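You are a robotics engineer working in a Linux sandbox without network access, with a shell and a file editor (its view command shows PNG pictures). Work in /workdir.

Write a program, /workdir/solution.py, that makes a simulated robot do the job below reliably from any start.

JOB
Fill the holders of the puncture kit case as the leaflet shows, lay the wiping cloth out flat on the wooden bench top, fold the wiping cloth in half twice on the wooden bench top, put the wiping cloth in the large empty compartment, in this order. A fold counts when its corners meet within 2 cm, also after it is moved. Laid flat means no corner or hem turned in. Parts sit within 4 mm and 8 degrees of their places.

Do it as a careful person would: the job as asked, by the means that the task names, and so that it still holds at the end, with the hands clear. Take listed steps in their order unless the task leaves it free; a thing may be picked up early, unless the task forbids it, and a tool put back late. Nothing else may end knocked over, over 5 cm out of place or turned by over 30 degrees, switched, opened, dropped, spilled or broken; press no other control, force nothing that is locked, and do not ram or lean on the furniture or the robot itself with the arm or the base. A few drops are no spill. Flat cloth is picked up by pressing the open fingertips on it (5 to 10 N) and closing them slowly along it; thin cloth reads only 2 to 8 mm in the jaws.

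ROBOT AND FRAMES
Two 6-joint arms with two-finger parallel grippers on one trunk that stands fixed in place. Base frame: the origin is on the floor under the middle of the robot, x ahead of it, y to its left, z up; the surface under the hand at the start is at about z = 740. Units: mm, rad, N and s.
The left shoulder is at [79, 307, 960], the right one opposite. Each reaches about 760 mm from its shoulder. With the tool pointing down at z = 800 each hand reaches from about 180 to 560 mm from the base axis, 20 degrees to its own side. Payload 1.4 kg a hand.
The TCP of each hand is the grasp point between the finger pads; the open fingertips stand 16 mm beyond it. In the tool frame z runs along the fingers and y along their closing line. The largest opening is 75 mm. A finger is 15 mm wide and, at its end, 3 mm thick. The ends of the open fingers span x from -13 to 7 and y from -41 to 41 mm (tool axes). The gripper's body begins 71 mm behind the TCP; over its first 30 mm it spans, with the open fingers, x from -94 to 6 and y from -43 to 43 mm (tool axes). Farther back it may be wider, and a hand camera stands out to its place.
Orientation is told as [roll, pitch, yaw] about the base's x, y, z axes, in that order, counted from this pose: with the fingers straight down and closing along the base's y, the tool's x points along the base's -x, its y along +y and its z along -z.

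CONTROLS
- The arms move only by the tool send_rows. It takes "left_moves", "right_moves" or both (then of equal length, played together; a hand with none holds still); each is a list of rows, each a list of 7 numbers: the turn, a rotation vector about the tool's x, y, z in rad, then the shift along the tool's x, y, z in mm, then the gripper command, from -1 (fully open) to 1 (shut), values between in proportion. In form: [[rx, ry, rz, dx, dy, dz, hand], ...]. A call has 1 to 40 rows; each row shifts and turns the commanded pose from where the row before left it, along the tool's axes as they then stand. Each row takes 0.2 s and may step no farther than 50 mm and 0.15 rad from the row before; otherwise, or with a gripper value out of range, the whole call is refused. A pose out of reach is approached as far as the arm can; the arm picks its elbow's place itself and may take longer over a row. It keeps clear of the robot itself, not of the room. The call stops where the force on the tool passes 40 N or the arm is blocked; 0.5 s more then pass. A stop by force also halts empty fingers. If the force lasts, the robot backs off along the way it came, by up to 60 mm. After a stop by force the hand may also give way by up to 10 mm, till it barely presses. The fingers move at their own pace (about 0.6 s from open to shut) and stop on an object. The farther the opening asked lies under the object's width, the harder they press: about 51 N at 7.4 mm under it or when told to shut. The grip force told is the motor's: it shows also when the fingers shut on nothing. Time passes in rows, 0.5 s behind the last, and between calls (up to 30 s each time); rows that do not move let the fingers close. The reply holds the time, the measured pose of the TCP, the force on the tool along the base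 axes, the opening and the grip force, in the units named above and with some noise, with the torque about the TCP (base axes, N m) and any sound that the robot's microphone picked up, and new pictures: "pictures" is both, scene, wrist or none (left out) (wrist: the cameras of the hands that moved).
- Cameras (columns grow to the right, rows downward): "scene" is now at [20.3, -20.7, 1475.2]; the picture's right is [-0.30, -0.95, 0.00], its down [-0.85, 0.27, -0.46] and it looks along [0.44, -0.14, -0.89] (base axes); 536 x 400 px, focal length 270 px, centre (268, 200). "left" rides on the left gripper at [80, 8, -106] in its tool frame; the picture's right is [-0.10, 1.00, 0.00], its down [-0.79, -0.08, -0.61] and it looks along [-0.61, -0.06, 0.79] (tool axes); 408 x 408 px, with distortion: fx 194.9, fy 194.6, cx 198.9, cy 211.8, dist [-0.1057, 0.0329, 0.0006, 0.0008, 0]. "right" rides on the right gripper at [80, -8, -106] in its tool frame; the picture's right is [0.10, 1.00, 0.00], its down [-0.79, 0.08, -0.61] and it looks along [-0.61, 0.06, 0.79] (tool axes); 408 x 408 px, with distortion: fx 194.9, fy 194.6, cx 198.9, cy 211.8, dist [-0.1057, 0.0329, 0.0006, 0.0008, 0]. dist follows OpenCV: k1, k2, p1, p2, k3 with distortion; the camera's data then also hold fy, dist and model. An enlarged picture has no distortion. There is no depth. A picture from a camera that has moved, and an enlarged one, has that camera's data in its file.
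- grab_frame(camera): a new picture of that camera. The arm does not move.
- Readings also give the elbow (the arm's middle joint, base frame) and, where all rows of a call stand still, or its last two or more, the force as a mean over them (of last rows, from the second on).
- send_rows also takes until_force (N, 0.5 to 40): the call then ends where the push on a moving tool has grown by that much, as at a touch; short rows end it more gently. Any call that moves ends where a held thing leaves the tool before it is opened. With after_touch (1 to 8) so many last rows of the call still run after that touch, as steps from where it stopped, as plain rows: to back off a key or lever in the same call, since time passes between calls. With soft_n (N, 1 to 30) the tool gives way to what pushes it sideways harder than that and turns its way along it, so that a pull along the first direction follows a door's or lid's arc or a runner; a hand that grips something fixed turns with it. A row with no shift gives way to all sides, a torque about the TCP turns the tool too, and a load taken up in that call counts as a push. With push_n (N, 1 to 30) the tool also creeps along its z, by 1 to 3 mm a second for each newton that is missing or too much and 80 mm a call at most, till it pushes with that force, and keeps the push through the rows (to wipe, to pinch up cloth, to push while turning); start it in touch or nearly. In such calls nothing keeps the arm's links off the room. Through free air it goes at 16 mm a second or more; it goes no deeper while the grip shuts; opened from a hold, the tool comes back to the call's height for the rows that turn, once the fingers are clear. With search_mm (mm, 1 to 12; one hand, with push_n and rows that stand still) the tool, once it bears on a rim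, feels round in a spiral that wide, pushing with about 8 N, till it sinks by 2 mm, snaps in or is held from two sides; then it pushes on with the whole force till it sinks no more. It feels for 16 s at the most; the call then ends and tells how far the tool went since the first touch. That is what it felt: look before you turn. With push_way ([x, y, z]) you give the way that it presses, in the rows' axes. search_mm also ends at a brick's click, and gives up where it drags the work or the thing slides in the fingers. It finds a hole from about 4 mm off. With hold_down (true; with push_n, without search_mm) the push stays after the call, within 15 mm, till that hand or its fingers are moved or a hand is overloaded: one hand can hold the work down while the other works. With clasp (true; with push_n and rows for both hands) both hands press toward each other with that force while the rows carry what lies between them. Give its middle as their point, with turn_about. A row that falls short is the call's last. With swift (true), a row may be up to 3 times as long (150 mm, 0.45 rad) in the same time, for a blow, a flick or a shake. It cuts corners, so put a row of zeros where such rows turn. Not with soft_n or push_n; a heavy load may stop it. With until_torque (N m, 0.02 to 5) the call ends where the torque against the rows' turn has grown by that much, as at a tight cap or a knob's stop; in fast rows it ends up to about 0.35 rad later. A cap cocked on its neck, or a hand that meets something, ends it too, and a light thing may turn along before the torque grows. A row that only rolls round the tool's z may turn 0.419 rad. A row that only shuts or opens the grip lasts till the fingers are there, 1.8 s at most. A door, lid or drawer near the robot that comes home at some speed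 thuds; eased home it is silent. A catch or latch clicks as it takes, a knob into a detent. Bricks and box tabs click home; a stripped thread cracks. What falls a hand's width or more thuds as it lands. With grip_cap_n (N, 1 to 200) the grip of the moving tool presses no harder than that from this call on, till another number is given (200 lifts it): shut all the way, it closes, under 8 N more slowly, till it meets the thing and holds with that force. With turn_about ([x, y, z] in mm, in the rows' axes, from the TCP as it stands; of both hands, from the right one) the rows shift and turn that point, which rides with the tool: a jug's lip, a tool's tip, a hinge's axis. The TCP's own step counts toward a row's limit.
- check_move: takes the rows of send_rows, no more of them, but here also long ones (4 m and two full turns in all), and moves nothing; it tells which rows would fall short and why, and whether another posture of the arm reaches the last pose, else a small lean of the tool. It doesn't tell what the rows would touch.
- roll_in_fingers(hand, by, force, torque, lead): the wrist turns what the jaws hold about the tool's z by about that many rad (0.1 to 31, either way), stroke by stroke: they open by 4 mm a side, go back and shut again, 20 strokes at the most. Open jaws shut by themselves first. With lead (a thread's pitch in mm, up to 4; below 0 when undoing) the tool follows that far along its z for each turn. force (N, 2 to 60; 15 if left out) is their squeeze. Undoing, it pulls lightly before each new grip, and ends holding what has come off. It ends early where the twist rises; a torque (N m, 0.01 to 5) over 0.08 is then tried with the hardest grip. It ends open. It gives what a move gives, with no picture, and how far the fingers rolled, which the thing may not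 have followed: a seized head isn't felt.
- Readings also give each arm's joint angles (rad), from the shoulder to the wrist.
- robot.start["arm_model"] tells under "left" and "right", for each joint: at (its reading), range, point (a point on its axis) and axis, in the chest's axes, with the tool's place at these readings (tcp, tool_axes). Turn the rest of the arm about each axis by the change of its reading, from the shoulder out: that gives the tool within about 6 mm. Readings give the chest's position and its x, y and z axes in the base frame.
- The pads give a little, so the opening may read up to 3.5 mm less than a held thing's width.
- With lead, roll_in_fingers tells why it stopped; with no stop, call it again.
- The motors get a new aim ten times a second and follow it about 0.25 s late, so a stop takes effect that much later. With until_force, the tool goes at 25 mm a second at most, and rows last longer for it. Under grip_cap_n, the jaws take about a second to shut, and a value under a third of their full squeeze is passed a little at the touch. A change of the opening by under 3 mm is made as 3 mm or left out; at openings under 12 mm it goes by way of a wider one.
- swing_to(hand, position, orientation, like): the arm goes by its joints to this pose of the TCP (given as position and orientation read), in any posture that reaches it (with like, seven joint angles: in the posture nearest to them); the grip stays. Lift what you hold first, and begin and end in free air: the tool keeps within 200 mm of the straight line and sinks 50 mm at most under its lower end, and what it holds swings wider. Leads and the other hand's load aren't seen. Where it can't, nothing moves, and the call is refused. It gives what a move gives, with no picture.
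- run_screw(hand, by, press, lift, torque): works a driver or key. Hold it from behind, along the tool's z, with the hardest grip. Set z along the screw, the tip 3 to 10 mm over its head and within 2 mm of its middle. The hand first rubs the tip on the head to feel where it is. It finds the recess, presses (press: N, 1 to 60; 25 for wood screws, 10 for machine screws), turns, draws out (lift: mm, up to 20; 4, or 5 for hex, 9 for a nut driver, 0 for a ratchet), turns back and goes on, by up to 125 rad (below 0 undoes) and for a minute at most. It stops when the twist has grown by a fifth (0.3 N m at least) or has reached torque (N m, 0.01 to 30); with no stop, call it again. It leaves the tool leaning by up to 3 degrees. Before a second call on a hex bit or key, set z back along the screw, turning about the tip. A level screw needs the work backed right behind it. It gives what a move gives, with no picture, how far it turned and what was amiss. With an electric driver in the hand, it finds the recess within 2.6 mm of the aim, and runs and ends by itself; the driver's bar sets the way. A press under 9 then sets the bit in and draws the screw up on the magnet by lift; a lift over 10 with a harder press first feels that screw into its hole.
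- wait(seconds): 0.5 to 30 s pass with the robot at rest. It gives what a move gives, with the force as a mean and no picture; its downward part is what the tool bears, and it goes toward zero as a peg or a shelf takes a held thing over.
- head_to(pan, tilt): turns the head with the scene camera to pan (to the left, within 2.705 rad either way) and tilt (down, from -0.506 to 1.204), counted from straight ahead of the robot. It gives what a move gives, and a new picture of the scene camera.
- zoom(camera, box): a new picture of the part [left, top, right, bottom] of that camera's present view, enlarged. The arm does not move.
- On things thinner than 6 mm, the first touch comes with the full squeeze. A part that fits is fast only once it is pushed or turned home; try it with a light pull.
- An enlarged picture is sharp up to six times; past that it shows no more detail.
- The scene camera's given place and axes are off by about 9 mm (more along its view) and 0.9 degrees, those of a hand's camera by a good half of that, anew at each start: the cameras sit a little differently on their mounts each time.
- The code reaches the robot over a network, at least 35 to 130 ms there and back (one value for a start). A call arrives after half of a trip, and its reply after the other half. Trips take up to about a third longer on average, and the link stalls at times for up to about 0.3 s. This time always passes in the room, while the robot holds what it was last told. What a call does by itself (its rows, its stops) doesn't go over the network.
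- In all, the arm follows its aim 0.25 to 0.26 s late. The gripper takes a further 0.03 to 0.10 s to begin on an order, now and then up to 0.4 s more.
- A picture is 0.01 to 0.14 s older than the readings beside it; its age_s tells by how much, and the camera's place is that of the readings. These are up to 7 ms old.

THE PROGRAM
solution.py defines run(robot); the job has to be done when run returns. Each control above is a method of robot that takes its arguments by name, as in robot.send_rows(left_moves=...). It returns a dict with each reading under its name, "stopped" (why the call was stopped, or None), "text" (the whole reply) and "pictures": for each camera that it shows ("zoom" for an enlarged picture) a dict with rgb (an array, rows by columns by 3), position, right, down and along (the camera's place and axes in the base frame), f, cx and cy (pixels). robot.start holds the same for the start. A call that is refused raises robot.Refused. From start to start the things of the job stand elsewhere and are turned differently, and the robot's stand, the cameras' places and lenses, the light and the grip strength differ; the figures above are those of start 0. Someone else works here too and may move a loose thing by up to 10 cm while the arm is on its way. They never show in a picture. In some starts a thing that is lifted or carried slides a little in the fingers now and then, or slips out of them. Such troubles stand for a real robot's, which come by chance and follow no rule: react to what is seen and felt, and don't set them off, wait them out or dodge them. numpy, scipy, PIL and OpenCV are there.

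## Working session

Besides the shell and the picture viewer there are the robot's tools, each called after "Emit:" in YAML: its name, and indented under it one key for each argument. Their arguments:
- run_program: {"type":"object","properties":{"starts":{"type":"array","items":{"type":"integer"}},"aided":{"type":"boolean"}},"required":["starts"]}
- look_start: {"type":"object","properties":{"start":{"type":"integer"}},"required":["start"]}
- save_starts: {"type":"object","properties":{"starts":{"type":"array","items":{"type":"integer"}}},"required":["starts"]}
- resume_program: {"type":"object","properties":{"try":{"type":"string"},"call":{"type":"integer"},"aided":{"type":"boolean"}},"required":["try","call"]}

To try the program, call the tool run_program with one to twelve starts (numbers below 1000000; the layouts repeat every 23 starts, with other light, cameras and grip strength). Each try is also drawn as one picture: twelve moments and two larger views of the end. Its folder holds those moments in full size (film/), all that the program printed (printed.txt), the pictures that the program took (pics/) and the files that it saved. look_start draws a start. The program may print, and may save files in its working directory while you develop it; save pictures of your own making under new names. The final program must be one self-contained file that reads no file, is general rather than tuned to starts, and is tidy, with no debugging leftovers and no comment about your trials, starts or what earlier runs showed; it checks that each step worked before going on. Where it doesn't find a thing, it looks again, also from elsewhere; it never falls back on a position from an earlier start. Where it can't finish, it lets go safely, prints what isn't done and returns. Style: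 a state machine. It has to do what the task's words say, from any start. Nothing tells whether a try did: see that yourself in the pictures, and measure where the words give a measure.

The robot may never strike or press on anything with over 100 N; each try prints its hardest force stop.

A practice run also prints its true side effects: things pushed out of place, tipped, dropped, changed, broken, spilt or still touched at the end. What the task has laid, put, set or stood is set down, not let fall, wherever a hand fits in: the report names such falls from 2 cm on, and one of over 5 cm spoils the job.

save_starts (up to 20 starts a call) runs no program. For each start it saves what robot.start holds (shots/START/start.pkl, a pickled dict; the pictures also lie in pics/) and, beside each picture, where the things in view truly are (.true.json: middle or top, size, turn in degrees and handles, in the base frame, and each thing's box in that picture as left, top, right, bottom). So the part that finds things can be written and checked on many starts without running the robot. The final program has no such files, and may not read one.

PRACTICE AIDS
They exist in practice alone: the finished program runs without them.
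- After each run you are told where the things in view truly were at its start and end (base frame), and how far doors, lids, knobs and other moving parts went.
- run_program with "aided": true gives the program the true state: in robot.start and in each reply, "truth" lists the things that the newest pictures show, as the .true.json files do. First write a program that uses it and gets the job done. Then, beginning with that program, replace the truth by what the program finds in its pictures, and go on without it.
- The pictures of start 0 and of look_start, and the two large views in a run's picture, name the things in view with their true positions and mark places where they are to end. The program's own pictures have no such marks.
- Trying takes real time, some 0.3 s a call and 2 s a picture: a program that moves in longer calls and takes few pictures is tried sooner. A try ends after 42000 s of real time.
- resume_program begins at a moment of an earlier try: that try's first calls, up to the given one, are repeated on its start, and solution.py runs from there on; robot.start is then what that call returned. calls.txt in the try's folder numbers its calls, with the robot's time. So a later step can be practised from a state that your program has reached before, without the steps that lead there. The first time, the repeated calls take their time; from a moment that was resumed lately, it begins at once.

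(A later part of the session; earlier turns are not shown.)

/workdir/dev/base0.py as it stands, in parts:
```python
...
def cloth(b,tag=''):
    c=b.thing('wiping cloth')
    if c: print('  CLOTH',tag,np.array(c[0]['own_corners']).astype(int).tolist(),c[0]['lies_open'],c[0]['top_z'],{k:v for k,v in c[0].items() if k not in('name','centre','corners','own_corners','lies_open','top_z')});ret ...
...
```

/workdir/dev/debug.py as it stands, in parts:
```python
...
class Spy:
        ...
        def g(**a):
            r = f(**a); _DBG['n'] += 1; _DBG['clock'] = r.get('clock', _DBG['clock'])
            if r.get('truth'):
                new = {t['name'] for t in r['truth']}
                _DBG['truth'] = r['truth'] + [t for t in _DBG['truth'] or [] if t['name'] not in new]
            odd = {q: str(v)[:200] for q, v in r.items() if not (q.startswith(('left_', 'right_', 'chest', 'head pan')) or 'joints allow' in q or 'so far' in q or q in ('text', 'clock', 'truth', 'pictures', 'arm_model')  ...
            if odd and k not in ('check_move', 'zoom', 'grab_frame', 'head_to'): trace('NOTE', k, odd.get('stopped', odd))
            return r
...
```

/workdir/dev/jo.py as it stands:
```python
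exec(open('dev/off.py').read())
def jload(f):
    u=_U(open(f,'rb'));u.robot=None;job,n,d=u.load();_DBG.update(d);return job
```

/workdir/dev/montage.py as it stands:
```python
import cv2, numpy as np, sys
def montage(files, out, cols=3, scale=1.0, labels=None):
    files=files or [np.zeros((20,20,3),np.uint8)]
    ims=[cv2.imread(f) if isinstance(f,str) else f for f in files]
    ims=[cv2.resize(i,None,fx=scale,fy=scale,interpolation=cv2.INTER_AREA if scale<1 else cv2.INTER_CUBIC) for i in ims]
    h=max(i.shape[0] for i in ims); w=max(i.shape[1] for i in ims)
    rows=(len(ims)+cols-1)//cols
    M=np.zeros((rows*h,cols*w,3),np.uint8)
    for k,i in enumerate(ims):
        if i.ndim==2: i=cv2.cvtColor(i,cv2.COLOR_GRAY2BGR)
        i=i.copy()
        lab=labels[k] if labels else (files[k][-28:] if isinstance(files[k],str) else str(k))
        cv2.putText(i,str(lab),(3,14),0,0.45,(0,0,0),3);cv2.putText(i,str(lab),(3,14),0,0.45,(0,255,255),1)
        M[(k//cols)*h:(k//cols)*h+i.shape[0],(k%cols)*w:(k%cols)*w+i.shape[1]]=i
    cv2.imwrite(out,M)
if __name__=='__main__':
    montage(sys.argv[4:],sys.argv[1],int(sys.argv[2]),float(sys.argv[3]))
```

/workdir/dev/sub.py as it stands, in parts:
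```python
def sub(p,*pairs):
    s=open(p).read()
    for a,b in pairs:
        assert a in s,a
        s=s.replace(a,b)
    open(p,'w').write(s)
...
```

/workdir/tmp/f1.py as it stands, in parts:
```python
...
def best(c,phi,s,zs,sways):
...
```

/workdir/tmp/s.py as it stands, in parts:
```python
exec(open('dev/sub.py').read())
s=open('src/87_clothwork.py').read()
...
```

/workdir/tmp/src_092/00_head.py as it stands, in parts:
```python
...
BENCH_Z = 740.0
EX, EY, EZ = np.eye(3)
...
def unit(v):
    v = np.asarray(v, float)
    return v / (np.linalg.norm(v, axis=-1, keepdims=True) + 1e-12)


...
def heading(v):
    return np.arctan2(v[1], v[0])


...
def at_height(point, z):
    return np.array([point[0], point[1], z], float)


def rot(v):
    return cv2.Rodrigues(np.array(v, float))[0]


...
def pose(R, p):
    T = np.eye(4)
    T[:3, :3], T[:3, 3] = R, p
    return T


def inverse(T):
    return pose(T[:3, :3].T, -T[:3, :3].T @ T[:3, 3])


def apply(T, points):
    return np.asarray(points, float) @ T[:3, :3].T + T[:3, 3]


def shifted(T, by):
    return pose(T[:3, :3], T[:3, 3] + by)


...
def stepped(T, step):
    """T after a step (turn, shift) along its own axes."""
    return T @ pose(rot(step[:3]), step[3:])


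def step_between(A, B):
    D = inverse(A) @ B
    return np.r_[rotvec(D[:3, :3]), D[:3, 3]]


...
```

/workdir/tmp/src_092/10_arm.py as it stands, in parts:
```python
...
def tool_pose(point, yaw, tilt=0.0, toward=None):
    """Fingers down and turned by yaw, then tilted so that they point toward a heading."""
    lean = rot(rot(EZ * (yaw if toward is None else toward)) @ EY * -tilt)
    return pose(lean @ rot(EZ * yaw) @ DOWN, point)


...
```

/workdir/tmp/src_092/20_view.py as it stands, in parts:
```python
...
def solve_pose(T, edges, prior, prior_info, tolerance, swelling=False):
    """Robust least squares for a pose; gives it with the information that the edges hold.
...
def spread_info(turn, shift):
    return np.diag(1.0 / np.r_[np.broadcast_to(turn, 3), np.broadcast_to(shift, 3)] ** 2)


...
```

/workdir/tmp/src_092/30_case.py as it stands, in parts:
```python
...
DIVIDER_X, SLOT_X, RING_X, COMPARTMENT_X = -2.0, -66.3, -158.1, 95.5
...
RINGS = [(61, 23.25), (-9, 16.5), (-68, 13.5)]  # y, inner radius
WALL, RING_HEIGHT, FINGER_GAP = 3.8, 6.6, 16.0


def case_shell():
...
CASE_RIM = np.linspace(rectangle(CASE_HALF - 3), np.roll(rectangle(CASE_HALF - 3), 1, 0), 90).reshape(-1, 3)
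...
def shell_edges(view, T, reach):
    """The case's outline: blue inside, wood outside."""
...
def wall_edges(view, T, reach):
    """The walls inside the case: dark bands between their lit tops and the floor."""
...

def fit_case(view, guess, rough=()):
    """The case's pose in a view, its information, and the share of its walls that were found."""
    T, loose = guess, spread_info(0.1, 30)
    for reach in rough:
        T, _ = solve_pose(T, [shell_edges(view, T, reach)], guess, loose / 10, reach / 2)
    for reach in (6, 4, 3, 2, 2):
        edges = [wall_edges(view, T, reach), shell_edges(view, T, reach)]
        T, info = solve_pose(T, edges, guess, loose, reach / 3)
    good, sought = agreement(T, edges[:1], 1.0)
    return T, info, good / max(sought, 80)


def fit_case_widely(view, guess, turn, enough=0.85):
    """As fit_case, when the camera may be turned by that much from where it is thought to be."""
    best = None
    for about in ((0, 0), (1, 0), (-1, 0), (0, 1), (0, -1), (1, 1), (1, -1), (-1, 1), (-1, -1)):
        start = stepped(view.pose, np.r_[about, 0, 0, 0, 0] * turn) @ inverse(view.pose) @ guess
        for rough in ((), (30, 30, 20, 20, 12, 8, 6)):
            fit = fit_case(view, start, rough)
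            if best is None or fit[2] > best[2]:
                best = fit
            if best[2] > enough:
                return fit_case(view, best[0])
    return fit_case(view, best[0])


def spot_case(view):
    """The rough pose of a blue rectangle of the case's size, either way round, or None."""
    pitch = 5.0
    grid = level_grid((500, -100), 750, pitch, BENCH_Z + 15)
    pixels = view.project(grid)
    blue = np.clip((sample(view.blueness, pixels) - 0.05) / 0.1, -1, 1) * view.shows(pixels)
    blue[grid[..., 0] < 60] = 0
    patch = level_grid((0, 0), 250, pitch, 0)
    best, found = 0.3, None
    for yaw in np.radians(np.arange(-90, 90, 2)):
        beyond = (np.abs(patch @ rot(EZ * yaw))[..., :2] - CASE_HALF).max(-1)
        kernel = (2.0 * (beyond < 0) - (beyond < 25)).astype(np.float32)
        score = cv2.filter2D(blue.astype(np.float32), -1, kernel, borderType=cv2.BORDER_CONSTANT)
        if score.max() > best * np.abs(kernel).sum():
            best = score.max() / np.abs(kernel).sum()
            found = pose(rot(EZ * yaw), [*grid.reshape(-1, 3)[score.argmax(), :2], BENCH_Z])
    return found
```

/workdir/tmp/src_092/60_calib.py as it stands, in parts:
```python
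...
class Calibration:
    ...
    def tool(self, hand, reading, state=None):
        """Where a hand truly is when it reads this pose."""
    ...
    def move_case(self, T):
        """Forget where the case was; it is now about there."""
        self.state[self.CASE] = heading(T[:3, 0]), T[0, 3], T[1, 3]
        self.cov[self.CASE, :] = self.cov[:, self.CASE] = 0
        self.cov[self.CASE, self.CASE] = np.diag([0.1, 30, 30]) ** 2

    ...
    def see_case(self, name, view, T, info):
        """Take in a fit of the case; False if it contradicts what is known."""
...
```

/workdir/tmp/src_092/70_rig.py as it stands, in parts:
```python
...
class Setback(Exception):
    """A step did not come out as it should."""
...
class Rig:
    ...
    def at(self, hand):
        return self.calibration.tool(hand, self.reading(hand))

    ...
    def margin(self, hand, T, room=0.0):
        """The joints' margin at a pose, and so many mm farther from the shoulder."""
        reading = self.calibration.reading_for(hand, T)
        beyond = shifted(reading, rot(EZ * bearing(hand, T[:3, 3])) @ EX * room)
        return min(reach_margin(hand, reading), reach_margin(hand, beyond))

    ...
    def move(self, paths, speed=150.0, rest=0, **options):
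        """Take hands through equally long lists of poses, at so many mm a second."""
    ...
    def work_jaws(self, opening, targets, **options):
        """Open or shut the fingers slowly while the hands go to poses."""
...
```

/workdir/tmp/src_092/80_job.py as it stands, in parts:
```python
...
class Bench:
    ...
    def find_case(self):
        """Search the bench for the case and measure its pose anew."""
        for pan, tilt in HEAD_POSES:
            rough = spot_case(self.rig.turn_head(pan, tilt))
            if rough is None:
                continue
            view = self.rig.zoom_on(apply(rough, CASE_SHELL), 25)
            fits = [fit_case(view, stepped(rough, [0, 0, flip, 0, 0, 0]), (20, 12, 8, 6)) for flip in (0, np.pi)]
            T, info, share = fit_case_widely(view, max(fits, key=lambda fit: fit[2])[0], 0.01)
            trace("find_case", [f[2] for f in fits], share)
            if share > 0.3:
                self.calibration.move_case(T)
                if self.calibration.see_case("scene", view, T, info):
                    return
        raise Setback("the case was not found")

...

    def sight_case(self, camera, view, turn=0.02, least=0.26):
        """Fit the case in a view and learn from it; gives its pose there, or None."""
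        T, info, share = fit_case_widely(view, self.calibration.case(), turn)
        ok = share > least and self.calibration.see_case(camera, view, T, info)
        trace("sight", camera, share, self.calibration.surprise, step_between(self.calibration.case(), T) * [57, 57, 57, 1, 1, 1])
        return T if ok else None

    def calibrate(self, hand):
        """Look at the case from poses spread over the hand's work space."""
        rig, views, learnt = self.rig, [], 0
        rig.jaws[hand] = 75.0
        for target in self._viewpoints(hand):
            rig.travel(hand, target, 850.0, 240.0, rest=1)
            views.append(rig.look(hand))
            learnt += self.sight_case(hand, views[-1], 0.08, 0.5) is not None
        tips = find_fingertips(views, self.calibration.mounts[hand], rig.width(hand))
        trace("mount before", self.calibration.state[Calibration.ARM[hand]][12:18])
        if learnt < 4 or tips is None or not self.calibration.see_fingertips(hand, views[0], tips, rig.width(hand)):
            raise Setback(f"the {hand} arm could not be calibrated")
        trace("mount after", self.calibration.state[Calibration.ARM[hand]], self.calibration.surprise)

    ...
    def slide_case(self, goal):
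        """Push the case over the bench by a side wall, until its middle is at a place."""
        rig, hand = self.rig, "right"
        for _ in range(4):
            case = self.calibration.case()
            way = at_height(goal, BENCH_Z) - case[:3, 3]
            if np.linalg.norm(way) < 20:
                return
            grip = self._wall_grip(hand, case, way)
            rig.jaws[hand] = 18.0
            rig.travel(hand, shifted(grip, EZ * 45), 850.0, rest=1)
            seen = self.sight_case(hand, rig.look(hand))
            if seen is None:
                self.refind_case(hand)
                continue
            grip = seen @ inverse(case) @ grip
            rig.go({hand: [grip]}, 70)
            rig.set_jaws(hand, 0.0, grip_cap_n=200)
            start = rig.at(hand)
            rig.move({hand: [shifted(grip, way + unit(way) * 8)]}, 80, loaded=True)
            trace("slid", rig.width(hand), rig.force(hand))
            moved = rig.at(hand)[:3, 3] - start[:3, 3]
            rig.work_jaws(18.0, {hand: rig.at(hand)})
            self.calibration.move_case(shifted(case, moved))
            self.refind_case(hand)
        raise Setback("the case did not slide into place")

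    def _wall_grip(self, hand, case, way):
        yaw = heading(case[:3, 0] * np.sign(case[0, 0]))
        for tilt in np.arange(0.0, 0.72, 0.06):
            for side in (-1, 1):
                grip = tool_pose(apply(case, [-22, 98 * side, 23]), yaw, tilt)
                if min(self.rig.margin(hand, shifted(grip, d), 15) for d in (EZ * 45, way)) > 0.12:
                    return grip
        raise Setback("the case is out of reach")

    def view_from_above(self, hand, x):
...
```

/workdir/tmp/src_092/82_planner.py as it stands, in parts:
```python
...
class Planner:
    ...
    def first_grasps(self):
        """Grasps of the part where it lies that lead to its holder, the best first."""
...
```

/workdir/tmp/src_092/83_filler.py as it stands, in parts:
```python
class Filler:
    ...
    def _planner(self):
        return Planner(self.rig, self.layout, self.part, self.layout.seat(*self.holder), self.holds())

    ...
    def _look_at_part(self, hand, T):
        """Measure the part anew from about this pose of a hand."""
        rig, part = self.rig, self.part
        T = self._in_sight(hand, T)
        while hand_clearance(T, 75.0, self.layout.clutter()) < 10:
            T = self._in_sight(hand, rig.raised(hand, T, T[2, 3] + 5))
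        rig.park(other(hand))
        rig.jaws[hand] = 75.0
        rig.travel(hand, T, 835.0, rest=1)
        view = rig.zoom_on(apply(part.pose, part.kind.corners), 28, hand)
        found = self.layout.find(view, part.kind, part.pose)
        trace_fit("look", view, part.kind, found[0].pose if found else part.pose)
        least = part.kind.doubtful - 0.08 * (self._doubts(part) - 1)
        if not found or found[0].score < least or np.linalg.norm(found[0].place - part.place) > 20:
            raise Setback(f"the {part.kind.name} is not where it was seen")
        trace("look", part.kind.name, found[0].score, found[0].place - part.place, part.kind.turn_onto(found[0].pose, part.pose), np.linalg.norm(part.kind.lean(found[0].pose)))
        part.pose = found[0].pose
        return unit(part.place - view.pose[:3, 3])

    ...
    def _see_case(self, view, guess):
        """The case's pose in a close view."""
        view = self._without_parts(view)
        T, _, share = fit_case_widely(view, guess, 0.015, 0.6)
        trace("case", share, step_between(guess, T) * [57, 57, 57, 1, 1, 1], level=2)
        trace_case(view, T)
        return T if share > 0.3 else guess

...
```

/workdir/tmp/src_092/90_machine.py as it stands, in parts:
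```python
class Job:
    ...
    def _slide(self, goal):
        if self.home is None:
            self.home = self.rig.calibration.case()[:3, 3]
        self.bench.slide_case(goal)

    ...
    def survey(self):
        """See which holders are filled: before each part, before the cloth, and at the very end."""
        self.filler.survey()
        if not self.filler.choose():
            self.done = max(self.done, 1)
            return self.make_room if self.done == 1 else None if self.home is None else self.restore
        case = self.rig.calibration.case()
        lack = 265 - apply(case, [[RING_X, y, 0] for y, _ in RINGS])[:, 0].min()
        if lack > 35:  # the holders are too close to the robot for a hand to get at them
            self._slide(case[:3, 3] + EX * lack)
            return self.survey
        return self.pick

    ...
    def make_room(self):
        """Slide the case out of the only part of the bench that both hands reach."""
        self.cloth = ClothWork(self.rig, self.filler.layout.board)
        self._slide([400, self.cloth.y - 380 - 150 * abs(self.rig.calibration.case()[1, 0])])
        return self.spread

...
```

```bash
cd /workdir && cat src/82_planner.py; sed -n 1,236p src/40_parts.py
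```

```text
Grasp = namedtuple("Grasp", "cost hand tool hold")  # hold: the part's pose in the tool's frame
NO_GRASP = Grasp(np.inf, None, None, None)


class Planner:
    """Chooses how to grip a part, and whether it has to be set down and gripped anew on its way."""
    TILTS = np.arange(-0.9, 0.95, 0.1)

    def __init__(self, rig, layout, part, seat, held):
        self.least = -2.5 if held else 0.3  # the room asked for the fingers as they set the part down
        self.rig, self.layout, self.part, self.kind, self.seat = rig, layout, part, part.kind, seat
        self.clutter, self.walls = layout.clutter(part), layout.walls()

    def strain(self, hand, T, least=0.3):
        """What speaks against a pose of a hand around the part; infinite if it cannot be taken."""
        opening = self.kind.width + 6
        if joint_margin(hand, T) < -0.05 or deck_margin(T, opening) < 0:
            return np.inf
        outer = np.r_[apply(T, np.concatenate(finger_solids(opening))), apply(T, PALM) - EZ * 4,
                      apply(T, [CAMERA - EZ * 12]) - EZ * 28]
        room = hand_clearance(T, opening, self.clutter)
        if min((outer[:, 2] - self.layout.ground(outer)).min(), hand_clearance(T, opening, self.walls), room + 2) < least:
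            return np.inf
        reading = self.rig.calibration.reading_for(hand, T)
        margin = min(joint_margin(hand, shifted(reading, EZ * z)) for z in (0, 35))
        to_deck = deck_margin(reading, opening + 8)
        if margin < 0.06 or to_deck < 6:
            return np.inf
        return (3 * T[2, 0] ** 2 + 6 * T[2, 1] ** 2 + 4 * max(0.25 - margin, 0)
                + (max(7 - room, 0) / 4) ** 2 + max(20 - to_deck, 0) / 15
                + 0.05 * joints(hand, T)[5] ** 2 + np.linalg.norm(T[:3, 3] - ARM_BASE[hand]) / 1000)

    def grasps(self, T):
        return next(filter(None, (self._grasps_at(T, grip) for grip in self.kind.grips)), [])

    def _grasps_at(self, T, grip):
        """For each hand and each way of holding a part at a pose, the best grasp."""
        best = {}
        for variant in self.kind.variants(T):
            point = apply(variant, grip) - EZ * self.kind.sink
            for closing in variant[:3, 1] * np.array([[1]] if self.kind.is_round else [[1], [-1]]):
                sway = np.clip(np.arcsin(closing[2]), -0.3, 0.3)
                if abs(closing[2]) > 0.9:
                    closing, sway = np.cross(variant[:3, 0], closing), 0.0
                for tilt, hand in product(self.TILTS, HANDS):
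                    tool = tips_pose(point, heading(closing) - np.pi / 2, tilt, sway)
                    tips = apply(tool, np.concatenate(finger_solids(self.kind.width + 10)))
                    tool[2, 3] += np.clip((self.layout.ground(tips) + 1.5 - tips[:, 2]).max(), 0, 6)
                    hold = inverse(tool) @ variant
                    key = hand, tuple(np.round(hold[:3, ::2].ravel(), 2))
                    best[key] = min(best.get(key, NO_GRASP), Grasp(self.strain(hand, tool), hand, tool, hold), key=by_first)
        return sorted((grasp for grasp in best.values() if np.isfinite(grasp.cost)), key=by_first)

    def placing(self, grasp, T, slack=0.0):
        """The best way to bring a part that is held so to a pose, or to lean off it by some slack."""
        options = []
        for variant in self.kind.variants(T):
            tool = variant @ inverse(grasp.hold)
            sway = turn_between(tool[:3, 1], level(heading(tool[:3, 1])))
            sway = unit(sway) * min(np.linalg.norm(sway), 0.05 + 2 * slack + (0.2 + 2.5 * slack) * (self.kind is LEVER))
            lean = turn_between(tool[:3, 2], -EZ)
            lean = unit(lean) * np.clip(np.linalg.norm(lean) - 0.6, 0, slack * (self.kind is GLUE))
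            tool = turned_about(tool, sway + lean, T[:3, 3])
            tool[2, 3] += apply(T, self.kind.corners)[:, 2].min() - apply(tool @ grasp.hold, self.kind.corners)[:, 2].min()
            options.append(grasp._replace(cost=self.strain(grasp.hand, tool, self.least), tool=tool))
        return min(options, key=by_first)

    def seating(self, grasp):
        placing = self.placing(grasp, self.seat)
        return placing if placing.tool[2, 2] < -0.74 else NO_GRASP

    def rests(self):
        """Poses in which the part could be set down, the handiest first."""
        kind, layout = self.kind, self.layout
        others = cKDTree(np.r_[self.clutter, self.walls][:, :2])
        spots = level_grid(layout.board[:3, 3] + [60, -170, 0], 270, 27.0, 0).reshape(-1, 3)
        spots = spots[(spots[:, 0] > 280) & (spots[:, 0] < 500)]
        room = np.minimum(others.query(spots[:, :2])[0], 80)
        between = (self.part.place + self.seat[:3, 3]) / 2
        order = np.argsort(np.linalg.norm(spots[:, :2] - [360, between[1]], axis=1) - 3 * room)
        for spot in spots[order]:
            for yaw in np.radians([0] if kind.spins_freely(kind.stances[0]) else np.arange(0, 360, 30)):
                T = kind.resting(kind.stances[0], yaw, at_height(spot, layout.ground(spot)))
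                foot = (apply(T, kind.cloud)[:, None] + circle(9, 0, 6)).reshape(-1, 3)
                if np.ptp(layout.ground(foot)) == 0 and others.query(foot[:, :2])[0].min() > 4 and not layout.on_pegs(foot):
                    yield T

    def detours(self, grasps):
        """Ways by a resting place: their cost, the first grasp and its placing there."""
        finals, ways = self.grasps(self.seat)[:12:2], []
        for count, rest in enumerate(self.rests()):
            onward = min((final.cost + self.placing(final, rest).cost for final in finals), default=np.inf)
            for grasp in grasps if np.isfinite(onward) else ():
                placing = self.placing(grasp, rest, 0.14)
                if np.isfinite(placing.cost):
                    ways.append((2.5 + grasp.cost + placing.cost + onward, grasp, placing))
            if count > (3 if self.kind.spins_freely(rest) else 30) * (1 if ways else 8):
                break
        return sorted(ways, key=by_first)

    def first_grasps(self):
        """Grasps of the part where it lies that lead to its holder, the best first."""
        T = self.part.pose
        lean = self.kind.lean(T)
        if np.linalg.norm(lean) < 0.06:
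            T = turned_about(T, lean, T[:3, 3])
        grasps = self.grasps(T)
        ways = [(grasp.cost + 1.5 * self.seating(grasp).cost, grasp) for grasp in grasps]
        if min((cost for cost, _ in ways), default=np.inf) > 5:
            ways += [way[:2] for way in self.detours(grasps)]
        best = {id(grasp): grasp._replace(cost=cost) for cost, grasp in sorted(ways, key=by_first, reverse=True)}
        return sorted((grasp for grasp in best.values() if np.isfinite(grasp.cost)), key=by_first)


# ----------------------------------------------------------------------------- the parts
# A part's frame lies in its middle. Round parts have z as their axis; the fingers close along y.

class Solid:
    """A convex piece of a part, of one colour."""

    def __init__(self, colour, points):
        self.colour, self.points = colour, np.asarray(points, float)
        self.middle = self.points.mean(0)
        self.planes = np.unique(np.round(ConvexHull(self.points).equations, 5), axis=0)

    def top(self, T):
        """The corners of its faces that look upward."""
        planes = self.planes[self.planes[:, :3] @ T[2, :3] > 0.4]
        return self.points[(np.abs(self.points @ planes[:, :3].T + planes[:, 3]) < 0.01).any(1)]

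    def blocks(self, points, eye):
        """Which points it hides from an eye."""
        rate = unit(eye - points) @ self.planes[:, :3].T + 1e-9
        crossing = -(points @ self.planes[:, :3].T + self.planes[:, 3] + 0.15) / rate
        return np.where(rate < 0, crossing, 0).max(1) < np.where(rate > 0, crossing, np.inf).min(1)


def lathed(colour, *profile):
    return Solid(colour, np.concatenate([circle(radius, z) for z, radius in profile]))


def slabs(colour, width, *sections):
    """A bar, piece by piece, from its sections: x, bottom, top."""
    return [Solid(colour, [[x, y * width / 2, z] for x, *ends in pair for z in ends for y in (-1, 1)])
            for pair in zip(sections, sections[1:])]


UPRIGHT, LYING = np.eye(3), rot(EY * np.pi / 2)


class Kind:
    """A kind of part: its shape, the ways it can rest, where it is gripped and where it belongs.

    The first solid has the colour by which it is found; the first stance is the one in its holder.
    The fingertips go `sink` below the first free one of the points `grips`.
    A fit that scores under `doubtful` is not believed.
    """

    def __init__(self, name, solids, stances, holders, grips, sink, doubtful=0.45, is_round=True):
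        self.name, self.solids, self.stances, self.is_round = name, solids, stances, is_round
        self.grips, self.sink, self.colour = np.array(grips, float), sink, solids[0].colour
        self.doubtful = doubtful
        self.corners = np.concatenate([solid.points for solid in solids])
        self.width = np.ptp(self.corners[:, 1])
        self.radius = np.linalg.norm(self.corners, axis=1).max()
        self.seats = [self.resting(stances[0], 0.0, [x, y, CASE_FLOOR]) for x, y in holders]
        cells = np.stack(np.meshgrid(*(np.linspace(-h, h, int(h / 3) + 2) for h in self.corners.max(0))), -1)
        cells = cells.reshape(-1, 3)
        inside = [(cells @ s.planes[:, :3].T + s.planes[:, 3]).max(1) < 1 for s in solids]
        self.cloud = cells[np.any(inside, 0)]

    def resting(self, stance, yaw, ground):
        return pose(rot(EZ * yaw) @ stance, ground - EZ * (self.corners @ stance[2]).min())

    def spins_freely(self, R):
        return self.is_round and abs(R[2, 2]) > 0.7

    def lean(self, T, stance=None):
        """The least turn that takes a pose into a stance, by default the one in the holder."""
        stance = self.stances[0] if stance is None else stance
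        if self.is_round and not self.spins_freely(stance):
            return turn_between(T[:3, 2], level(heading(T[:3, 2])))
        return turn_between(T[:3, :3] @ stance[2], EZ)

    def turn_onto(self, T, seat):
        """The least turn that makes a pose lie like a seat."""
        return turn_between(T[:3, 2], seat[:3, 2]) if self.is_round else rotvec(seat[:3, :3] @ T[:3, :3].T)

    def variants(self, T):
        """The poses that look the same and have their y about level."""
        if not self.is_round:
            return [T]
        start = -np.arctan2(T[2, 1], -T[2, 0])
        spun = [T @ pose(rot(EZ * (start + a)), 0) for a in np.radians(np.arange(0, 360, 15))]
        return [S for S in spun if abs(S[2, 1]) < 0.14]


LEVER = Kind("tyre lever",
             slabs("yellow", 17.3, (-52, -5, 3), (-40, -6, 6), (22, -6, 6), (39, -6, -1), (51, -4, -2.2)),
             [UPRIGHT, rot(EX * np.pi / 2), rot(-EX * np.pi / 2)],
             [(SLOT_X, slot[0]) for slot in SLOTS[:2]], np.outer((0, -7, 7), EX), 2.5,
             doubtful=0.68, is_round=False)
CARTRIDGE = Kind("gas cartridge",
                 [lathed("green", (-24.5, 11.1), (8.2, 11.1)),
                  lathed("pale", (-43, 0.5), (-42.2, 4.2), (-39.8, 7.8), (-36.2, 10.2), (-32, 11), (-24.5, 11)),
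                  lathed("pale", (8.2, 11), (16.8, 11), (21.7, 9), (30, 4.4)), lathed("pale", (30, 4.4), (43, 4.5))],
                 [LYING], [(SLOT_X, slot[0]) for slot in SLOTS[2:]], np.outer((-2, -8, 5), EZ), 5.5)
TIN = Kind("patch tin", [lathed("red", (3, 23), (10, 23), (11, 22)), lathed(None, (-11, 22.5), (3, 22.5))],
           [UPRIGHT], [(RING_X, RINGS[0][0])], [(0, 0, 0)], 1.0)
KEY = Kind("spoke key", [lathed("grey", (-8, 15.9), (8, 15.9))],
           [UPRIGHT, LYING], [(RING_X, RINGS[1][0])], [(0, 0, 0)], -0.5)
GLUE = Kind("glue bottle",
            [lathed("orange", (-19.5, 13.2), (2, 13.2)), lathed("orange", (14.4, 7.8), (26, 7.8)),
             lathed("pale", (-26, 12), (-25, 13), (-19.5, 13)), lathed("pale", (2, 13), (7.8, 13), (14.4, 6.6))],
            [UPRIGHT, LYING], [(RING_X, RINGS[2][0])], [(0, 0, -3)], 8.0)
KINDS = (LEVER, CARTRIDGE, TIN, KEY, GLUE)  # in the leaflet's order


def showing(view, kind, T):
    """The corners of what shows of each solid.

    The key's sides mirror the case, and a lever's are often lost in their own shade.
    """
    whole = {solid: solid.points for solid in kind.solids if solid.colour}
    if kind not in (LEVER, KEY):
        return whole
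    tops = {solid: solid.top(T) for solid in kind.solids}
    if kind is KEY:
        around = view.project(T[:3, 3] + circle(25, 0))
        return tops if (sample(view.blueness, around) > 0.08).mean() > 0.3 else whole
    body, top = (view.cover([apply(T, p) for p in shape.values()]) & (view.clear > 0) for shape in (whole, tops))
    if not top.any() or not (body & ~top).any():
        return whole
    return whole if np.median(view.light[body & ~top]) > 0.35 * np.median(view.light[top]) else tops


def patches(view, shapes, T, border=9.0):
    """Where each colour of a part appears, and the background around it."""
    eye = apply(inverse(T), view.pose[:3, 3])
    masks, taken = {}, view.clear == 0
    for solid in sorted(shapes, key=lambda s: abs(s.middle[2] - eye[2])):
        own = view.cover([apply(T, shapes[solid])])
        masks[solid.colour] = masks.get(solid.colour, False) | own & ~taken
        taken = taken | own
    return masks, view.cover([apply(T, p) for p in shapes.values()], int(border * view.scale_at(T[:3, 3]))) & ~taken


def likeness(view, kind, T):
    """How well the colours in a view agree with a part at a pose, from 0 to 1."""
    masks, around = patches(view, showing(view, kind, T), T)
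    around &= ~view.cover([apply(T, solid.points) for solid in kind.solids])
    near = np.any([around, *masks.values()], 0)
    overlaps = [(own & view.colours[c]).sum() / ((own | near & view.colours[c]).sum() + 30) 
                for c, own in masks.items()]
    return np.mean(overlaps) * min(2.5 * (view.colours["ground"][around].sum() + 1) / (around.sum() + 1), 1)


def part_edges(view, kind, T, reach):
    """The outlines of a part's colours, which are told from their surroundings as they now appear."""
    shapes = showing(view, kind, T)
    masks, around = patches(view, shapes, T)
    near = np.any([around, *masks.values()], 0)
    eye, offsets = apply(inverse(T), view.pose[:3, 3]), np.arange(-reach - 1, reach + 1.2, 0.5)
    belongs, edges = {}, []
    for colour, own in masks.items():
        inside, outside = (ndimage.gaussian_filter(
            np.bincount(view.shades[m], minlength=4096).reshape(16, 16, 16) / (m.sum() + 1), 0.5).ravel()
            for m in (own, near & ~own))
        odds = (inside / (inside + outside + 1e-5)).astype(np.float32)
        belongs[colour] = 0.7 * odds[view.shades] + np.float32(0.3) * view.colours[colour]
        if kind is KEY:  # bridge the slots in its rim
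            belongs[colour] = cv2.morphologyEx(belongs[colour], cv2.MORPH_CLOSE, disc(int(2.8 * view.scale_at(T[:3, 3]))))
    for solid in shapes:
        points, pixels, normals = outline(view, T, shapes[solid])
        keep = view.shows(pixels) & (sample(masks[solid.colour].astype(np.uint8), pixels + 2 * normals) == 0)
        for neighbour in kind.solids:
            keep &= ~neighbour.blocks(points, eye)
        keep &= (kind is not TIN) | (points[:, 2] > 7)  # its lid fades into its mirroring side
        points, pixels, normals = points[keep], pixels[keep], normals[keep]
        fall = sum(-np.sign(d) * profiles(belongs[solid.colour], pixels, normals, offsets + d) for d in (-4, -2, 2, 4))
        before, after = (profiles(view.smooth, pixels, normals, offsets + d) for d in (-1, 1))
        sharpness = np.linalg.norm(after - before, axis=-1) ** 0.3 * (1 - 0.004 * np.abs(offsets))
        found, height = peaks(np.clip(fall, 0, 1.2) * sharpness, offsets)
        edges.append(Edges(view, points, normals, pixels + normals * found[:, None], np.clip(height / 2 - 0.4, 0, 1)))
    return edges


def lid_ring(view, T, reach):
    """The white line that is printed round the tin's lid."""
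    points, pixels, normals = outline(view, T, circle(18.0, 11, 64))
    points, pixels, normals = (a[view.shows(pixels)] for a in (points, pixels, normals))
    offsets, gap = np.arange(-reach - 1, reach + 1.2, 0.5), 1.2 * view.scale_at(T[:3, 3]) + 1
    inner, line, outer = (profiles(view.smooth[..., 1], pixels, normals, offsets + d) for d in (-gap, 0, gap))
    found, height = peaks(line - (inner + outer) / 2 - np.abs(inner - outer) / 4, offsets)
    return [Edges(view, points, normals, pixels + normals * found[:, None], np.clip(height / 10 - 0.5, 0, 1))]


WIDE, CLOSE = (14, 9, 6, 4, 2.5, 1.5, 1.2), (7, 4, 3, 2, 1.2, 1)


def fit_part(view, kind, guess, prior_info, reaches=WIDE):
    """A part's pose in a view, and how well it fits, from 0 to 1. The reaches are in mm."""
    T, scale = guess, view.scale_at(guess[:3, 3])
    for reach in reaches:
        by_ring, reach = kind is TIN and reach < 7, max(reach * scale, 2.0)
        edges = lid_ring(view, T, reach) if by_ring else part_edges(view, kind, T, reach)
        T, _ = solve_pose(T, edges, guess, 12 * prior_info / max(reach / 3, 1) ** 2, reach / 3, not by_ring)
    good, sought = agreement(T, edges, max(0.45 * scale, 1.0), 0.4 * scale)
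    return T, np.sqrt(good / max(sought, 20) * likeness(view, kind, T))


def resting_info(T, slant, height):
    """What is known of a part that rests on something: about its slant and its height."""
    to_part = np.kron(np.eye(2), T[:3, :3].T)
    return to_part @ spread_info([slant, slant, 1.0], [30, 30, height]) @ to_part.T


def blobs(view, kind, z):
    """The middles, as pixels, of patches that have a kind's colour and could be of its size."""
    scale = view.scale_at(view.on_level(view.centre, z))
    coloured, width = view.colours[kind.colour] & (view.clear > 0), kind.width * scale
    found = []
    for closing, opening in ((width / 9, width / 7), (0, width / 3.5)):
        mask = morph(ndimage.binary_fill_holes(morph(coloured, cv2.MORPH_CLOSE, closing)), cv2.MORPH_OPEN, opening)
        for ring in cv2.findContours(mask.astype(np.uint8), cv2.RETR_EXTERNAL, cv2.CHAIN_APPROX_SIMPLE)[0]:
            middle, sides, _ = cv2.minAreaRect(view.on_level(ring[:, 0], z)[:, :2].astype(np.float32))
            new = all(np.linalg.norm(place[:2] - middle) > 7 for place in found)
            whole = (ring > 0).all() and (ring < view.size - 1).all()
            if new and whole and 0.3 * kind.width < min(sides) and 0.42 * kind.radius < max(sides) < 3.2 * kind.radius:
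                found.append(at_height(middle, z))
    return [view.project(place) for place in found]


def guesses(view, kind, pixel, ground):
    """The few resting poses that best explain a patch of a kind's colour."""
    poses = []
    for stance in kind.stances:
        tried = []
        for middle in [s.middle for s in kind.solids if s.colour == kind.colour] if kind.is_round else kind.grips[:1]:
            for yaw in np.radians([0] if kind.spins_freely(stance) else np.arange(0, 360, 10)):
                T = kind.resting(stance, yaw, 0 * EZ)
                anchor = apply(T, middle)
                height = ground(T[:3, 3] + view.on_level(pixel, BENCH_Z + 5 + anchor[2]) - anchor)
                T = shifted(T, view.on_level(pixel, height + anchor[2]) - anchor)
                tried.append((likeness(view, kind, T), yaw, T))
        best = max(tried, key=by_first)
        poses += [best] + sorted((t for t in tried if np.cos(t[1] - best[1]) < 0), key=by_first)[-1:]
    return [T for score, _, T in poses if score > max(0.7 * max(poses, key=by_first)[0], 0.15)]
```

```bash
cd /workdir && cp -r src tmp/src_096 && cat dev/sub.py && cat > tmp/ed.py <<'E'
exec(open('dev/sub.py').read())
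sub('src/30_case.py',
('''def fit_case(view, guess, rough=()):
    """The case's pose in a view, its information, and the share of its walls that were found."""
    T, loose = guess, spread_info(0.1, 30)
    for reach in rough:
        T, _ = solve_pose(T, [shell_edges(view, T, reach)], guess, loose / 10, reach / 2)
    for reach in (6, 4, 3, 2, 2):
        edges = [wall_edges(view, T, reach), shell_edges(view, T, reach)]
        T, info = solve_pose(T, edges, guess, loose, reach / 3)
''','''def fit_case(view, T, guess, slant, rough=()):
    """The case's pose in a view, its information, and the share of its walls that were found.

    The fit starts at T; the case is expected to lean no more than by a slant from the guess.
    """
    known = spread_info([slant, slant, 0.1], [30, 30, min(500 * slant, 30)])
    for reach in rough:
        T, _ = solve_pose(T, [shell_edges(view, T, reach)], guess, known / 10, reach / 2)
    for reach in (6, 4, 3, 2, 2):
        edges = [wall_edges(view, T, reach), shell_edges(view, T, reach)]
        T, info = solve_pose(T, edges, guess, known, reach / 3)
'''),
('''def fit_case_widely(view, guess, turn, enough=0.85):''','''def fit_case_widely(view, guess, turn, slant=SLANT, enough=0.85):'''),
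('''            fit = fit_case(view, start, rough)''','''            fit = fit_case(view, start, guess, slant, rough)'''),
('''                return fit_case(view, best[0])
    return fit_case(view, best[0])''','''                return fit_case(view, best[0], guess, slant)
    return fit_case(view, best[0], guess, slant)'''),
('''WALL, RING_HEIGHT, FINGER_GAP = 3.8, 6.6, 16.0
''','''WALL, RING_HEIGHT, FINGER_GAP = 3.8, 6.6, 16.0
SLANT, ANY_SLANT = 0.004, 0.1  # by which the case may seem to lean, to a calibrated camera and to one that is not
'''),
('''    best, found = 0.3, None''','''    best, found = 0.1, None'''),
)
sub('src/80_job.py',
('''            fits = [fit_case(view, stepped(rough, [0, 0, flip, 0, 0, 0]), (20, 12, 8, 6)) for flip in (0, np.pi)]
            T, info, share = fit_case_widely(view, max(fits, key=lambda fit: fit[2])[0], 0.01)
''','''            fits = [fit_case(view, T, T, ANY_SLANT, (20, 12, 8, 6)) for T in (rough, rough @ pose(rot(EZ * np.pi), 0))]
            T, info, share = fit_case_widely(view, max(fits, key=itemgetter(2))[0], 0.01, ANY_SLANT)
'''),
('''    def sight_case(self, camera, view, turn=0.02, least=0.26):
        """Fit the case in a view and learn from it; gives its pose there, or None."""
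        T, info, share = fit_case_widely(view, self.calibration.case(), turn)
        ok = share > least and self.calibration.see_case(camera, view, T, info)
''','''    def sight_case(self, camera, view, turn=0.02, least=0.26, slant=SLANT):
        """Fit the case in a view and learn from it; gives its pose there, or None.

        A fit has to find the least share of the walls, or half of that if it confirms what is known.
        """
        known = self.calibration.case()
        T, info, share = fit_case_widely(view, known, turn, slant)
        confirms = np.linalg.norm(apply(T, CASE_RIM) - apply(known, CASE_RIM), axis=1).max() < 5
        ok = share * (1 + confirms) > least and self.calibration.see_case(camera, view, T, info)
'''),
('''self.sight_case(hand, views[-1], 0.08, 0.5) is not None''','''self.sight_case(hand, views[-1], 0.08, 0.5, ANY_SLANT) is not None'''),
('''        """Push the case over the bench by a side wall, until its middle is at a place."""
        rig, hand = self.rig, "right"
        for _ in range(4):
            case = self.calibration.case()
            way = at_height(goal, BENCH_Z) - case[:3, 3]
            if np.linalg.norm(way) < 20:
                return
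            grip = self._wall_grip(hand, case, way)
''','''        """Push the case over the bench by a side wall, until it is about at a pose."""
        rig, hand = self.rig, "right"
        for _ in range(4):
            case = self.calibration.case()
            way = goal[:3, 3] - case[:3, 3]
            if np.linalg.norm(way) < 20 and abs(step_between(case, goal)[2]) < 0.2:
                return
            grip = self._wall_grip(hand, case, goal)
'''),
('''            rig.move({hand: [shifted(grip, way + unit(way) * 8)]}, 80, loaded=True)''','''            rig.move({hand: [shifted(goal @ inverse(case) @ grip, unit(way) * 8)]}, 80, loaded=True)'''),
('''            moved = rig.at(hand)[:3, 3] - start[:3, 3]
            rig.work_jaws(18.0, {hand: rig.at(hand)})
            self.calibration.move_case(shifted(case, moved))
''','''            self.calibration.move_case(rig.at(hand) @ inverse(start) @ case)
            rig.work_jaws(18.0, {hand: rig.at(hand)})
'''),
('''    def _wall_grip(self, hand, case, way):
        yaw = heading(case[:3, 0] * np.sign(case[0, 0]))
        for tilt in np.arange(0.0, 0.72, 0.06):
            for side in (-1, 1):
                grip = tool_pose(apply(case, [-22, 98 * side, 23]), yaw, tilt)
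                if min(self.rig.margin(hand, shifted(grip, d), 15) for d in (EZ * 45, way)) > 0.12:
                    return grip
        raise Setback("the case is out of reach")
''','''    def _wall_grip(self, hand, case, goal):
        """A grip beside the holders, as upright as may be and in line with the case's middle and its way."""
        yaw, way = heading(case[:3, 0] * np.sign(case[0, 0])), unit(step_between(case, goal)[3:])
        options = [(tilt + abs(np.cross([x + 10, y, 0], way)[2]) / 150, tilt, [x, y, 23])
                   for tilt, x, y in product(np.arange(0.0, 0.72, 0.06), (-22, -44, SLOT_X), (-98, 98))]
        for _, tilt, place in sorted(options):
            grip = tool_pose(apply(case, place), yaw, tilt)
            if min(self.rig.margin(hand, T, 15) for T in (shifted(grip, EZ * 45), goal @ inverse(case) @ grip)) > 0.12:
                return grip
        raise Setback("the case is out of reach")
'''),
)
sub('src/83_filler.py',
('''fit_case_widely(view, guess, 0.015, 0.6)''','''fit_case_widely(view, guess, 0.015, enough=0.6)'''),
('''        if not found or found[0].score < least or np.linalg.norm(found[0].place - part.place) > 20:
            raise''','''        if not found or found[0].score < least + 0.1 * (np.linalg.norm(found[0].place - part.place) > 20):
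            raise'''),
)
sub('src/90_machine.py',
('''self.home = self.rig.calibration.case()[:3, 3]''','''self.home = self.rig.calibration.case()'''),
('''self._slide(case[:3, 3] + EX * lack)''','''self._slide(shifted(case, EX * lack))'''),
('''        self._slide([400, self.cloth.y - 380 - 150 * abs(self.rig.calibration.case()[1, 0])])''','''        case = self.rig.calibration.case()
        self._slide(pose(case[:3, :3], [400, self.cloth.y - 380 - 150 * abs(case[1, 0]), BENCH_Z]))'''),
)
sub('src/82_planner.py',
('''        return next(filter(None, (self._grasps_at(T, grip) for grip in self.kind.grips)), [])

    def _grasps_at(self, T, grip):''','''        places = product((self.kind.sink, self.kind.sink / 5), self.kind.grips)
        return next(filter(None, (self._grasps_at(T, *place) for place in places)), [])

    def _grasps_at(self, T, sink, grip):'''),
('''apply(variant, grip) - EZ * self.kind.sink''','''apply(variant, grip) - EZ * sink'''),
)
E
python3 tmp/ed.py; cat dev/off.py dev/p1.py | head -50; cat tmp/t8.py | head -20; grep -v "~\[" runs/092_start48/printed.txt | grep -E "glue|SETB|sight" | tail -60 | cut -c1-150 | head -50
```

```text
def sub(p,*pairs):
    s=open(p).read()
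    for a,b in pairs:
        assert a in s,a
        s=s.replace(a,b)
    open(p,'w').write(s)
def between(p,a,b,new):
    s=open(p).read();i=s.index(a);j=s.index(b,i) if b else len(s)
    open(p,'w').write(s[:i]+new+s[j:])
exec(open('/workdir/dev/lib.py').read())
class R(Rig):
    def __init__(s,st):
        s.calibration=Calibration.__new__(Calibration);s.calibration.__dict__.update(st['cal']);s.jaws=dict(st['jaws'])
def work(f):
    st=pickle.load(open(glob.glob(f)[0],'rb'));w=ClothWork.__new__(ClothWork);w.rig=R(st);w.hands=ClothHands(w.rig);w.y=st['yc'];w.folding_place=np.array([375,min(w.y+43,-40),740.]);return w
def vload(f):
    rgb,P,fo,ce,c,off=pickle.load(open(glob.glob(f)[0],'rb'))
    v=View(dict(rgb=rgb,position=P[:3,3],right=P[:3,0],down=P[:3,1],along=P[:3,2],f=np.ravel(fo)[0],cx=ce[0],cy=ce[1]));v.centre=ce;v.focal=fo
    k=apply(off,c[0]['own_corners']) if c else None
    return v,k,ClothMap(v,spot_cloth(v).mean(0))
exec(open('/workdir/dev/lib.py').read())
KN={k.name:k for k in KINDS}
def drawfit(v,kind,T,size=150,lab=''):
    c=v.project(T[:3,3]);r=(kind.radius+10)*v.scale_at(T[:3,3]);k=size/(2*r)
    M=np.array([[k,0,size/2-k*c[0]],[0,k,size/2-k*c[1]]]);im=cv2.warpAffine(bgr(v.smooth if k<0.8 else v.rgb),M,(size,size))
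    eye=apply(inverse(T),v.pose[:3,3])
    for s in kind.solids:
        P,p,n=outline(v,T,s.points,4/k);keep=np.ones(len(P),bool)
        for o in kind.solids: keep&=~o.blocks(P,eye)
        for q in p[keep]:
            q=np.round(M@np.r_[q,1]).astype(int)
            if (q>=0).all() and (q<size).all(): im[q[1],q[0]]=(255,0,255)
    return im
exec(open('/workdir/dev/p1.py').read())
v,r=loadview('runs/092_start66/0153_look.pkl');v.clear=r[0].astype(np.float32);T=r[-1]
S,sc=fit_part(v,LEVER,T,resting_info(T,0.03,5),CLOSE);print(sc,likeness(v,LEVER,S),S[:3,3])
masks,around=patches(v,showing(v,LEVER,S),S);print(v.colours['ground'][around].mean(),v.colours['yellow'][masks['yellow']].mean(),v.colours['yellow'][around].mean())
ims=[bgr(v.rgb),bgr(np.dstack([v.colours['yellow'],v.colours['ground'],around])*255)]
v,r=loadview('runs/092_start55/0529_case.pkl');C=r[-1];v,r=loadview('runs/092_start55/0529_check.pkl');v.clear=r[0].astype(np.float32)
class Cal: case=staticmethod(lambda:C)
L=Layout(Cal);seat=C@KEY.seats[0]
for p in L.find(v,KEY,seat)+L._fit(v,KEY,seat,0.07):
    print(p.score,p.place-seat[:3,3])
    c=v.project(seat[:3,3]).astype(int);im=cv2.resize(bgr(v.rgb)[c[1]-60:c[1]+60,c[0]-60:c[0]+60],None,fx=4,fy=4)
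    for TT,col in((p.pose,(255,0,255)),(seat,(0,255,0))):
        for q in (v.project(apply(TT,circle(15.9,8,40)))-c+60.5)*4: cv2.circle(im,tuple(q.astype(int)),1,col)
    ims.append(im)
montage([cv2.resize(i,(330,330)) for i in ims],'/workdir/tmp/m.png',4,1,list('abcd'))
[470 693s] GRASP glue bottle right 1.32 yaw -0.14 tilt -0.1 sway 0.0
[485 713s] sight right 0.25 0.01 [  1.64   1.17   0.03  -2.23 -10.45   2.57]
[485 713s] sight right 0.33 0.01 [  4.64   6.51  11.63 -19.79  32.04  -8.97]
[485 713s] SETBACK the case is not where it was seen
[492 726s] sight scene 0.69 0.02 [-0.03  0.02 -0.01 -0.06 -0.    0.15]
[500 744s] look glue bottle 0.87 [-0.85  2.57 -2.04] [-0. -0. -0.] 0.0
[500 744s] GRASP glue bottle right 1.21 yaw -0.12 tilt -0.1 sway 0.0
[514 762s] sight right 0.28 0.02 [ -6.99   7.29  -2.08  -6.56 -14.07  -7.55]
[514 762s] sight right 0.3 0.02 [-12.95  -5.73  -1.11   1.79 -15.56  -3.41]
[514 762s] SETBACK the case is not where it was seen
[521 776s] sight scene 0.69 0.01 [-0.03  0.02 -0.01 -0.05 -0.01  0.1 ]
[528 793s] look glue bottle 0.86 [-0.84  2.57 -1.18] [-0.01  0.   -0.  ] 0.01
[528 793s] GRASP glue bottle right 1.18 yaw -0.1 tilt -0.1 sway -0.0
[545 814s] sight right 0.3 0.01 [ -7.     7.16  -2.16  -6.41 -14.11  -7.58]
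[545 814s] sight right 0.36 0.01 [ -9.82  -6.06  -1.06   1.97 -14.43  -0.27]
[545 814s] SETBACK the case is not where it was seen
[552 828s] sight scene 0.69 0.03 [-0.02  0.01 -0.   -0.06  0.01  0.18]
[559 845s] look glue bottle 0.85 [-0.25  2.63 -1.4 ] [ 0. -0. -0.] 0.0
[559 845s] GRASP glue bottle right 1.09 yaw -0.07 tilt -0.1 sway 0.0
[572 862s] sight right 0.34 0.03 [ 2.22  0.46  0.27 -1.83 -9.38  3.55]
[572 862s] sight right 0.36 0.03 [ -4.53  -4.8   -0.54  10.86  -4.35 -72.19]
[572 862s] SETBACK the case is not where it was seen
[579 875s] sight scene 0.69 0.02 [-0.04  0.01 -0.01 -0.04 -0.01  0.1 ]
[586 892s] look glue bottle 0.84 [-0.38  2.68 -1.13] [-0. -0. -0.] 0.0
[586 892s] GRASP glue bottle right 1.09 yaw -0.03 tilt -0.1 sway 0.0
[598 909s] sight right 0.31 0.02 [ -7.16   7.44  -2.15  -6.53 -14.48  -7.46]
[598 909s] sight right 0.39 0.02 [ -3.36  -5.46  -0.45 -14.07 -12.19   6.96]
[598 909s] SETBACK the case is not where it was seen
[605 922s] sight scene 0.69 0.01 [-0.03  0.02 -0.01 -0.06  0.    0.11]
[613 940s] look glue bottle 0.83 [ 1.02  2.14 -2.75] [-0.01 -0.   -0.  ] 0.01
[613 940s] GRASP glue bottle right 1.07 yaw 0.12 tilt -0.1 sway 0.0
[630 961s] sight right 0.36 0.89 [-0.86  1.1   0.07 -1.21 -0.04 -1.75]
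[645 975s] SEAT glue bottle 2 [ 1.42  1.59 -1.44]
[652 990s] CHECK glue bottle 3.5 0.71 25.39 35.87 ([23, 17, -9], 111, 149)
[652 990s] SETBACK the glue bottle does not sit in its holder
[654 993s] sight scene 0.64 0.02 [-0.02  0.03 -0.   -0.06 -0.    0.1 ]
[659 994s] SETBACK there is no way to grip the glue bottle
[660 994s] sight scene 0.63 0.03 [-0.01  0.02 -0.   -0.04  0.04  0.16]
[674 1042s] SETBACK there is no way to grip the glue bottle
[676 1053s] sight scene 0.63 0.02 [-0.01  0.02 -0.01 -0.05 -0.02  0.16]
[690 1083s] SETBACK there is no way to grip the glue bottle
[692 1094s] sight scene 0.64 0.01 [-0.01  0.02 -0.   -0.07 -0.02  0.05]
[706 1123s] SETBACK there is no way to grip the glue bottle
[708 1134s] sight scene 0.63 0.02 [-0.    0.02 -0.01 -0.04 -0.01  0.14]
[722 1163s] SETBACK there is no way to grip the glue bottle
[724 1174s] sight scene 0.63 0.02 [-0.02  0.01 -0.   -0.02  0.02  0.15]
[738 1202s] SETBACK there is no way to grip the glue bottle
[740 1212s] sight scene 0.63 0.01 [-0.    0.02 -0.   -0.09  0.    0.06]
[754 1241s] SETBACK there is no way to grip the glue bottle
[756 1251s] sight scene 0.64 0.02 [-0.02  0.02 -0.   -0.05 -0.01  0.14]
```

```bash
cd /workdir && cat dev/lib.py | head -40; ls runs/092_start48 | grep -E "^06[2-5]"; cat > tmp/t9.py <<'E'
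exec(open('dev/jo.py').read())
import time
j=jload('runs/092_start48/0674_jsurvey.pkl');f=j.filler
print(f.part.kind.name,f.part.place,f.part.pose[:3,2])
t=time.time();g=f._planner().first_grasps();print(len(g),[(round(x.cost,1),x.hand,np.round(x.tool[:3,3])) for x in g[:3]],time.time()-t)
E
python3 tmp/t9.py
```

```text
import glob,sys,pickle,json
sys.path.insert(0,'/workdir/dev')
from montage import montage
for _f in sorted(glob.glob('/workdir/src/*.py'))+['/workdir/dev/debug.py']: exec(compile(open(_f).read(),_f,'exec'))
def loadview(f):
    rgb,P,fo,ce,*rest=pickle.load(open(f,'rb'))
    v=View(dict(rgb=rgb,f=fo[0],fy=fo[1],cx=ce[0]+.5,cy=ce[1]+.5,right=P[:3,0],down=P[:3,1],along=P[:3,2],position=P[:3,3]))
    return v,rest
def truths(s):
    T={}
    for f in sorted(glob.glob(f'/workdir/shots/{s}/pics/*.true.json')):
        d=json.load(open(f)); d=d if isinstance(d,list) else d.get('things',d)
        for t in d: T[(t['name'],tuple(t.get('centre',[0])))]=t
    return list(T.values())
def bgr(a): return np.ascontiguousarray(np.clip(a,0,255).astype(np.uint8)[...,::-1])
def survey(s):
    d=glob.glob(f'/workdir/runs/02[12]_start{s}')[0];S={}
    def ld(f):
        v,(e,c)=loadview(f);v.clear=c.astype(np.float32);return v,e
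    S['scene'],(tr,S['off'],S['case'])=ld(glob.glob(d+'/*_scene.pkl')[0]);S['truth']=tr
    for k in ('heap','board'): S[k]=ld(glob.glob(d+f'/*_{k}.pkl')[0])[0]
    S['parts']=[ld(f) for f in sorted(glob.glob(d+'/*_part.pkl'))]
    S['get']=lambda n:[t for t in tr if t['name']==n]
    return S
0628_hold.pkl
0632_case.pkl
0632_hold.pkl
0652_case.pkl
0652_check.pkl
0652_jsurvey.pkl
0659_case.pkl
0659_check.pkl
0659_jsurvey.pkl
glue bottle [ 278.01 -112.91  757.21] [ 0.74  0.57 -0.36]
0 [] 5.050251722335815
```

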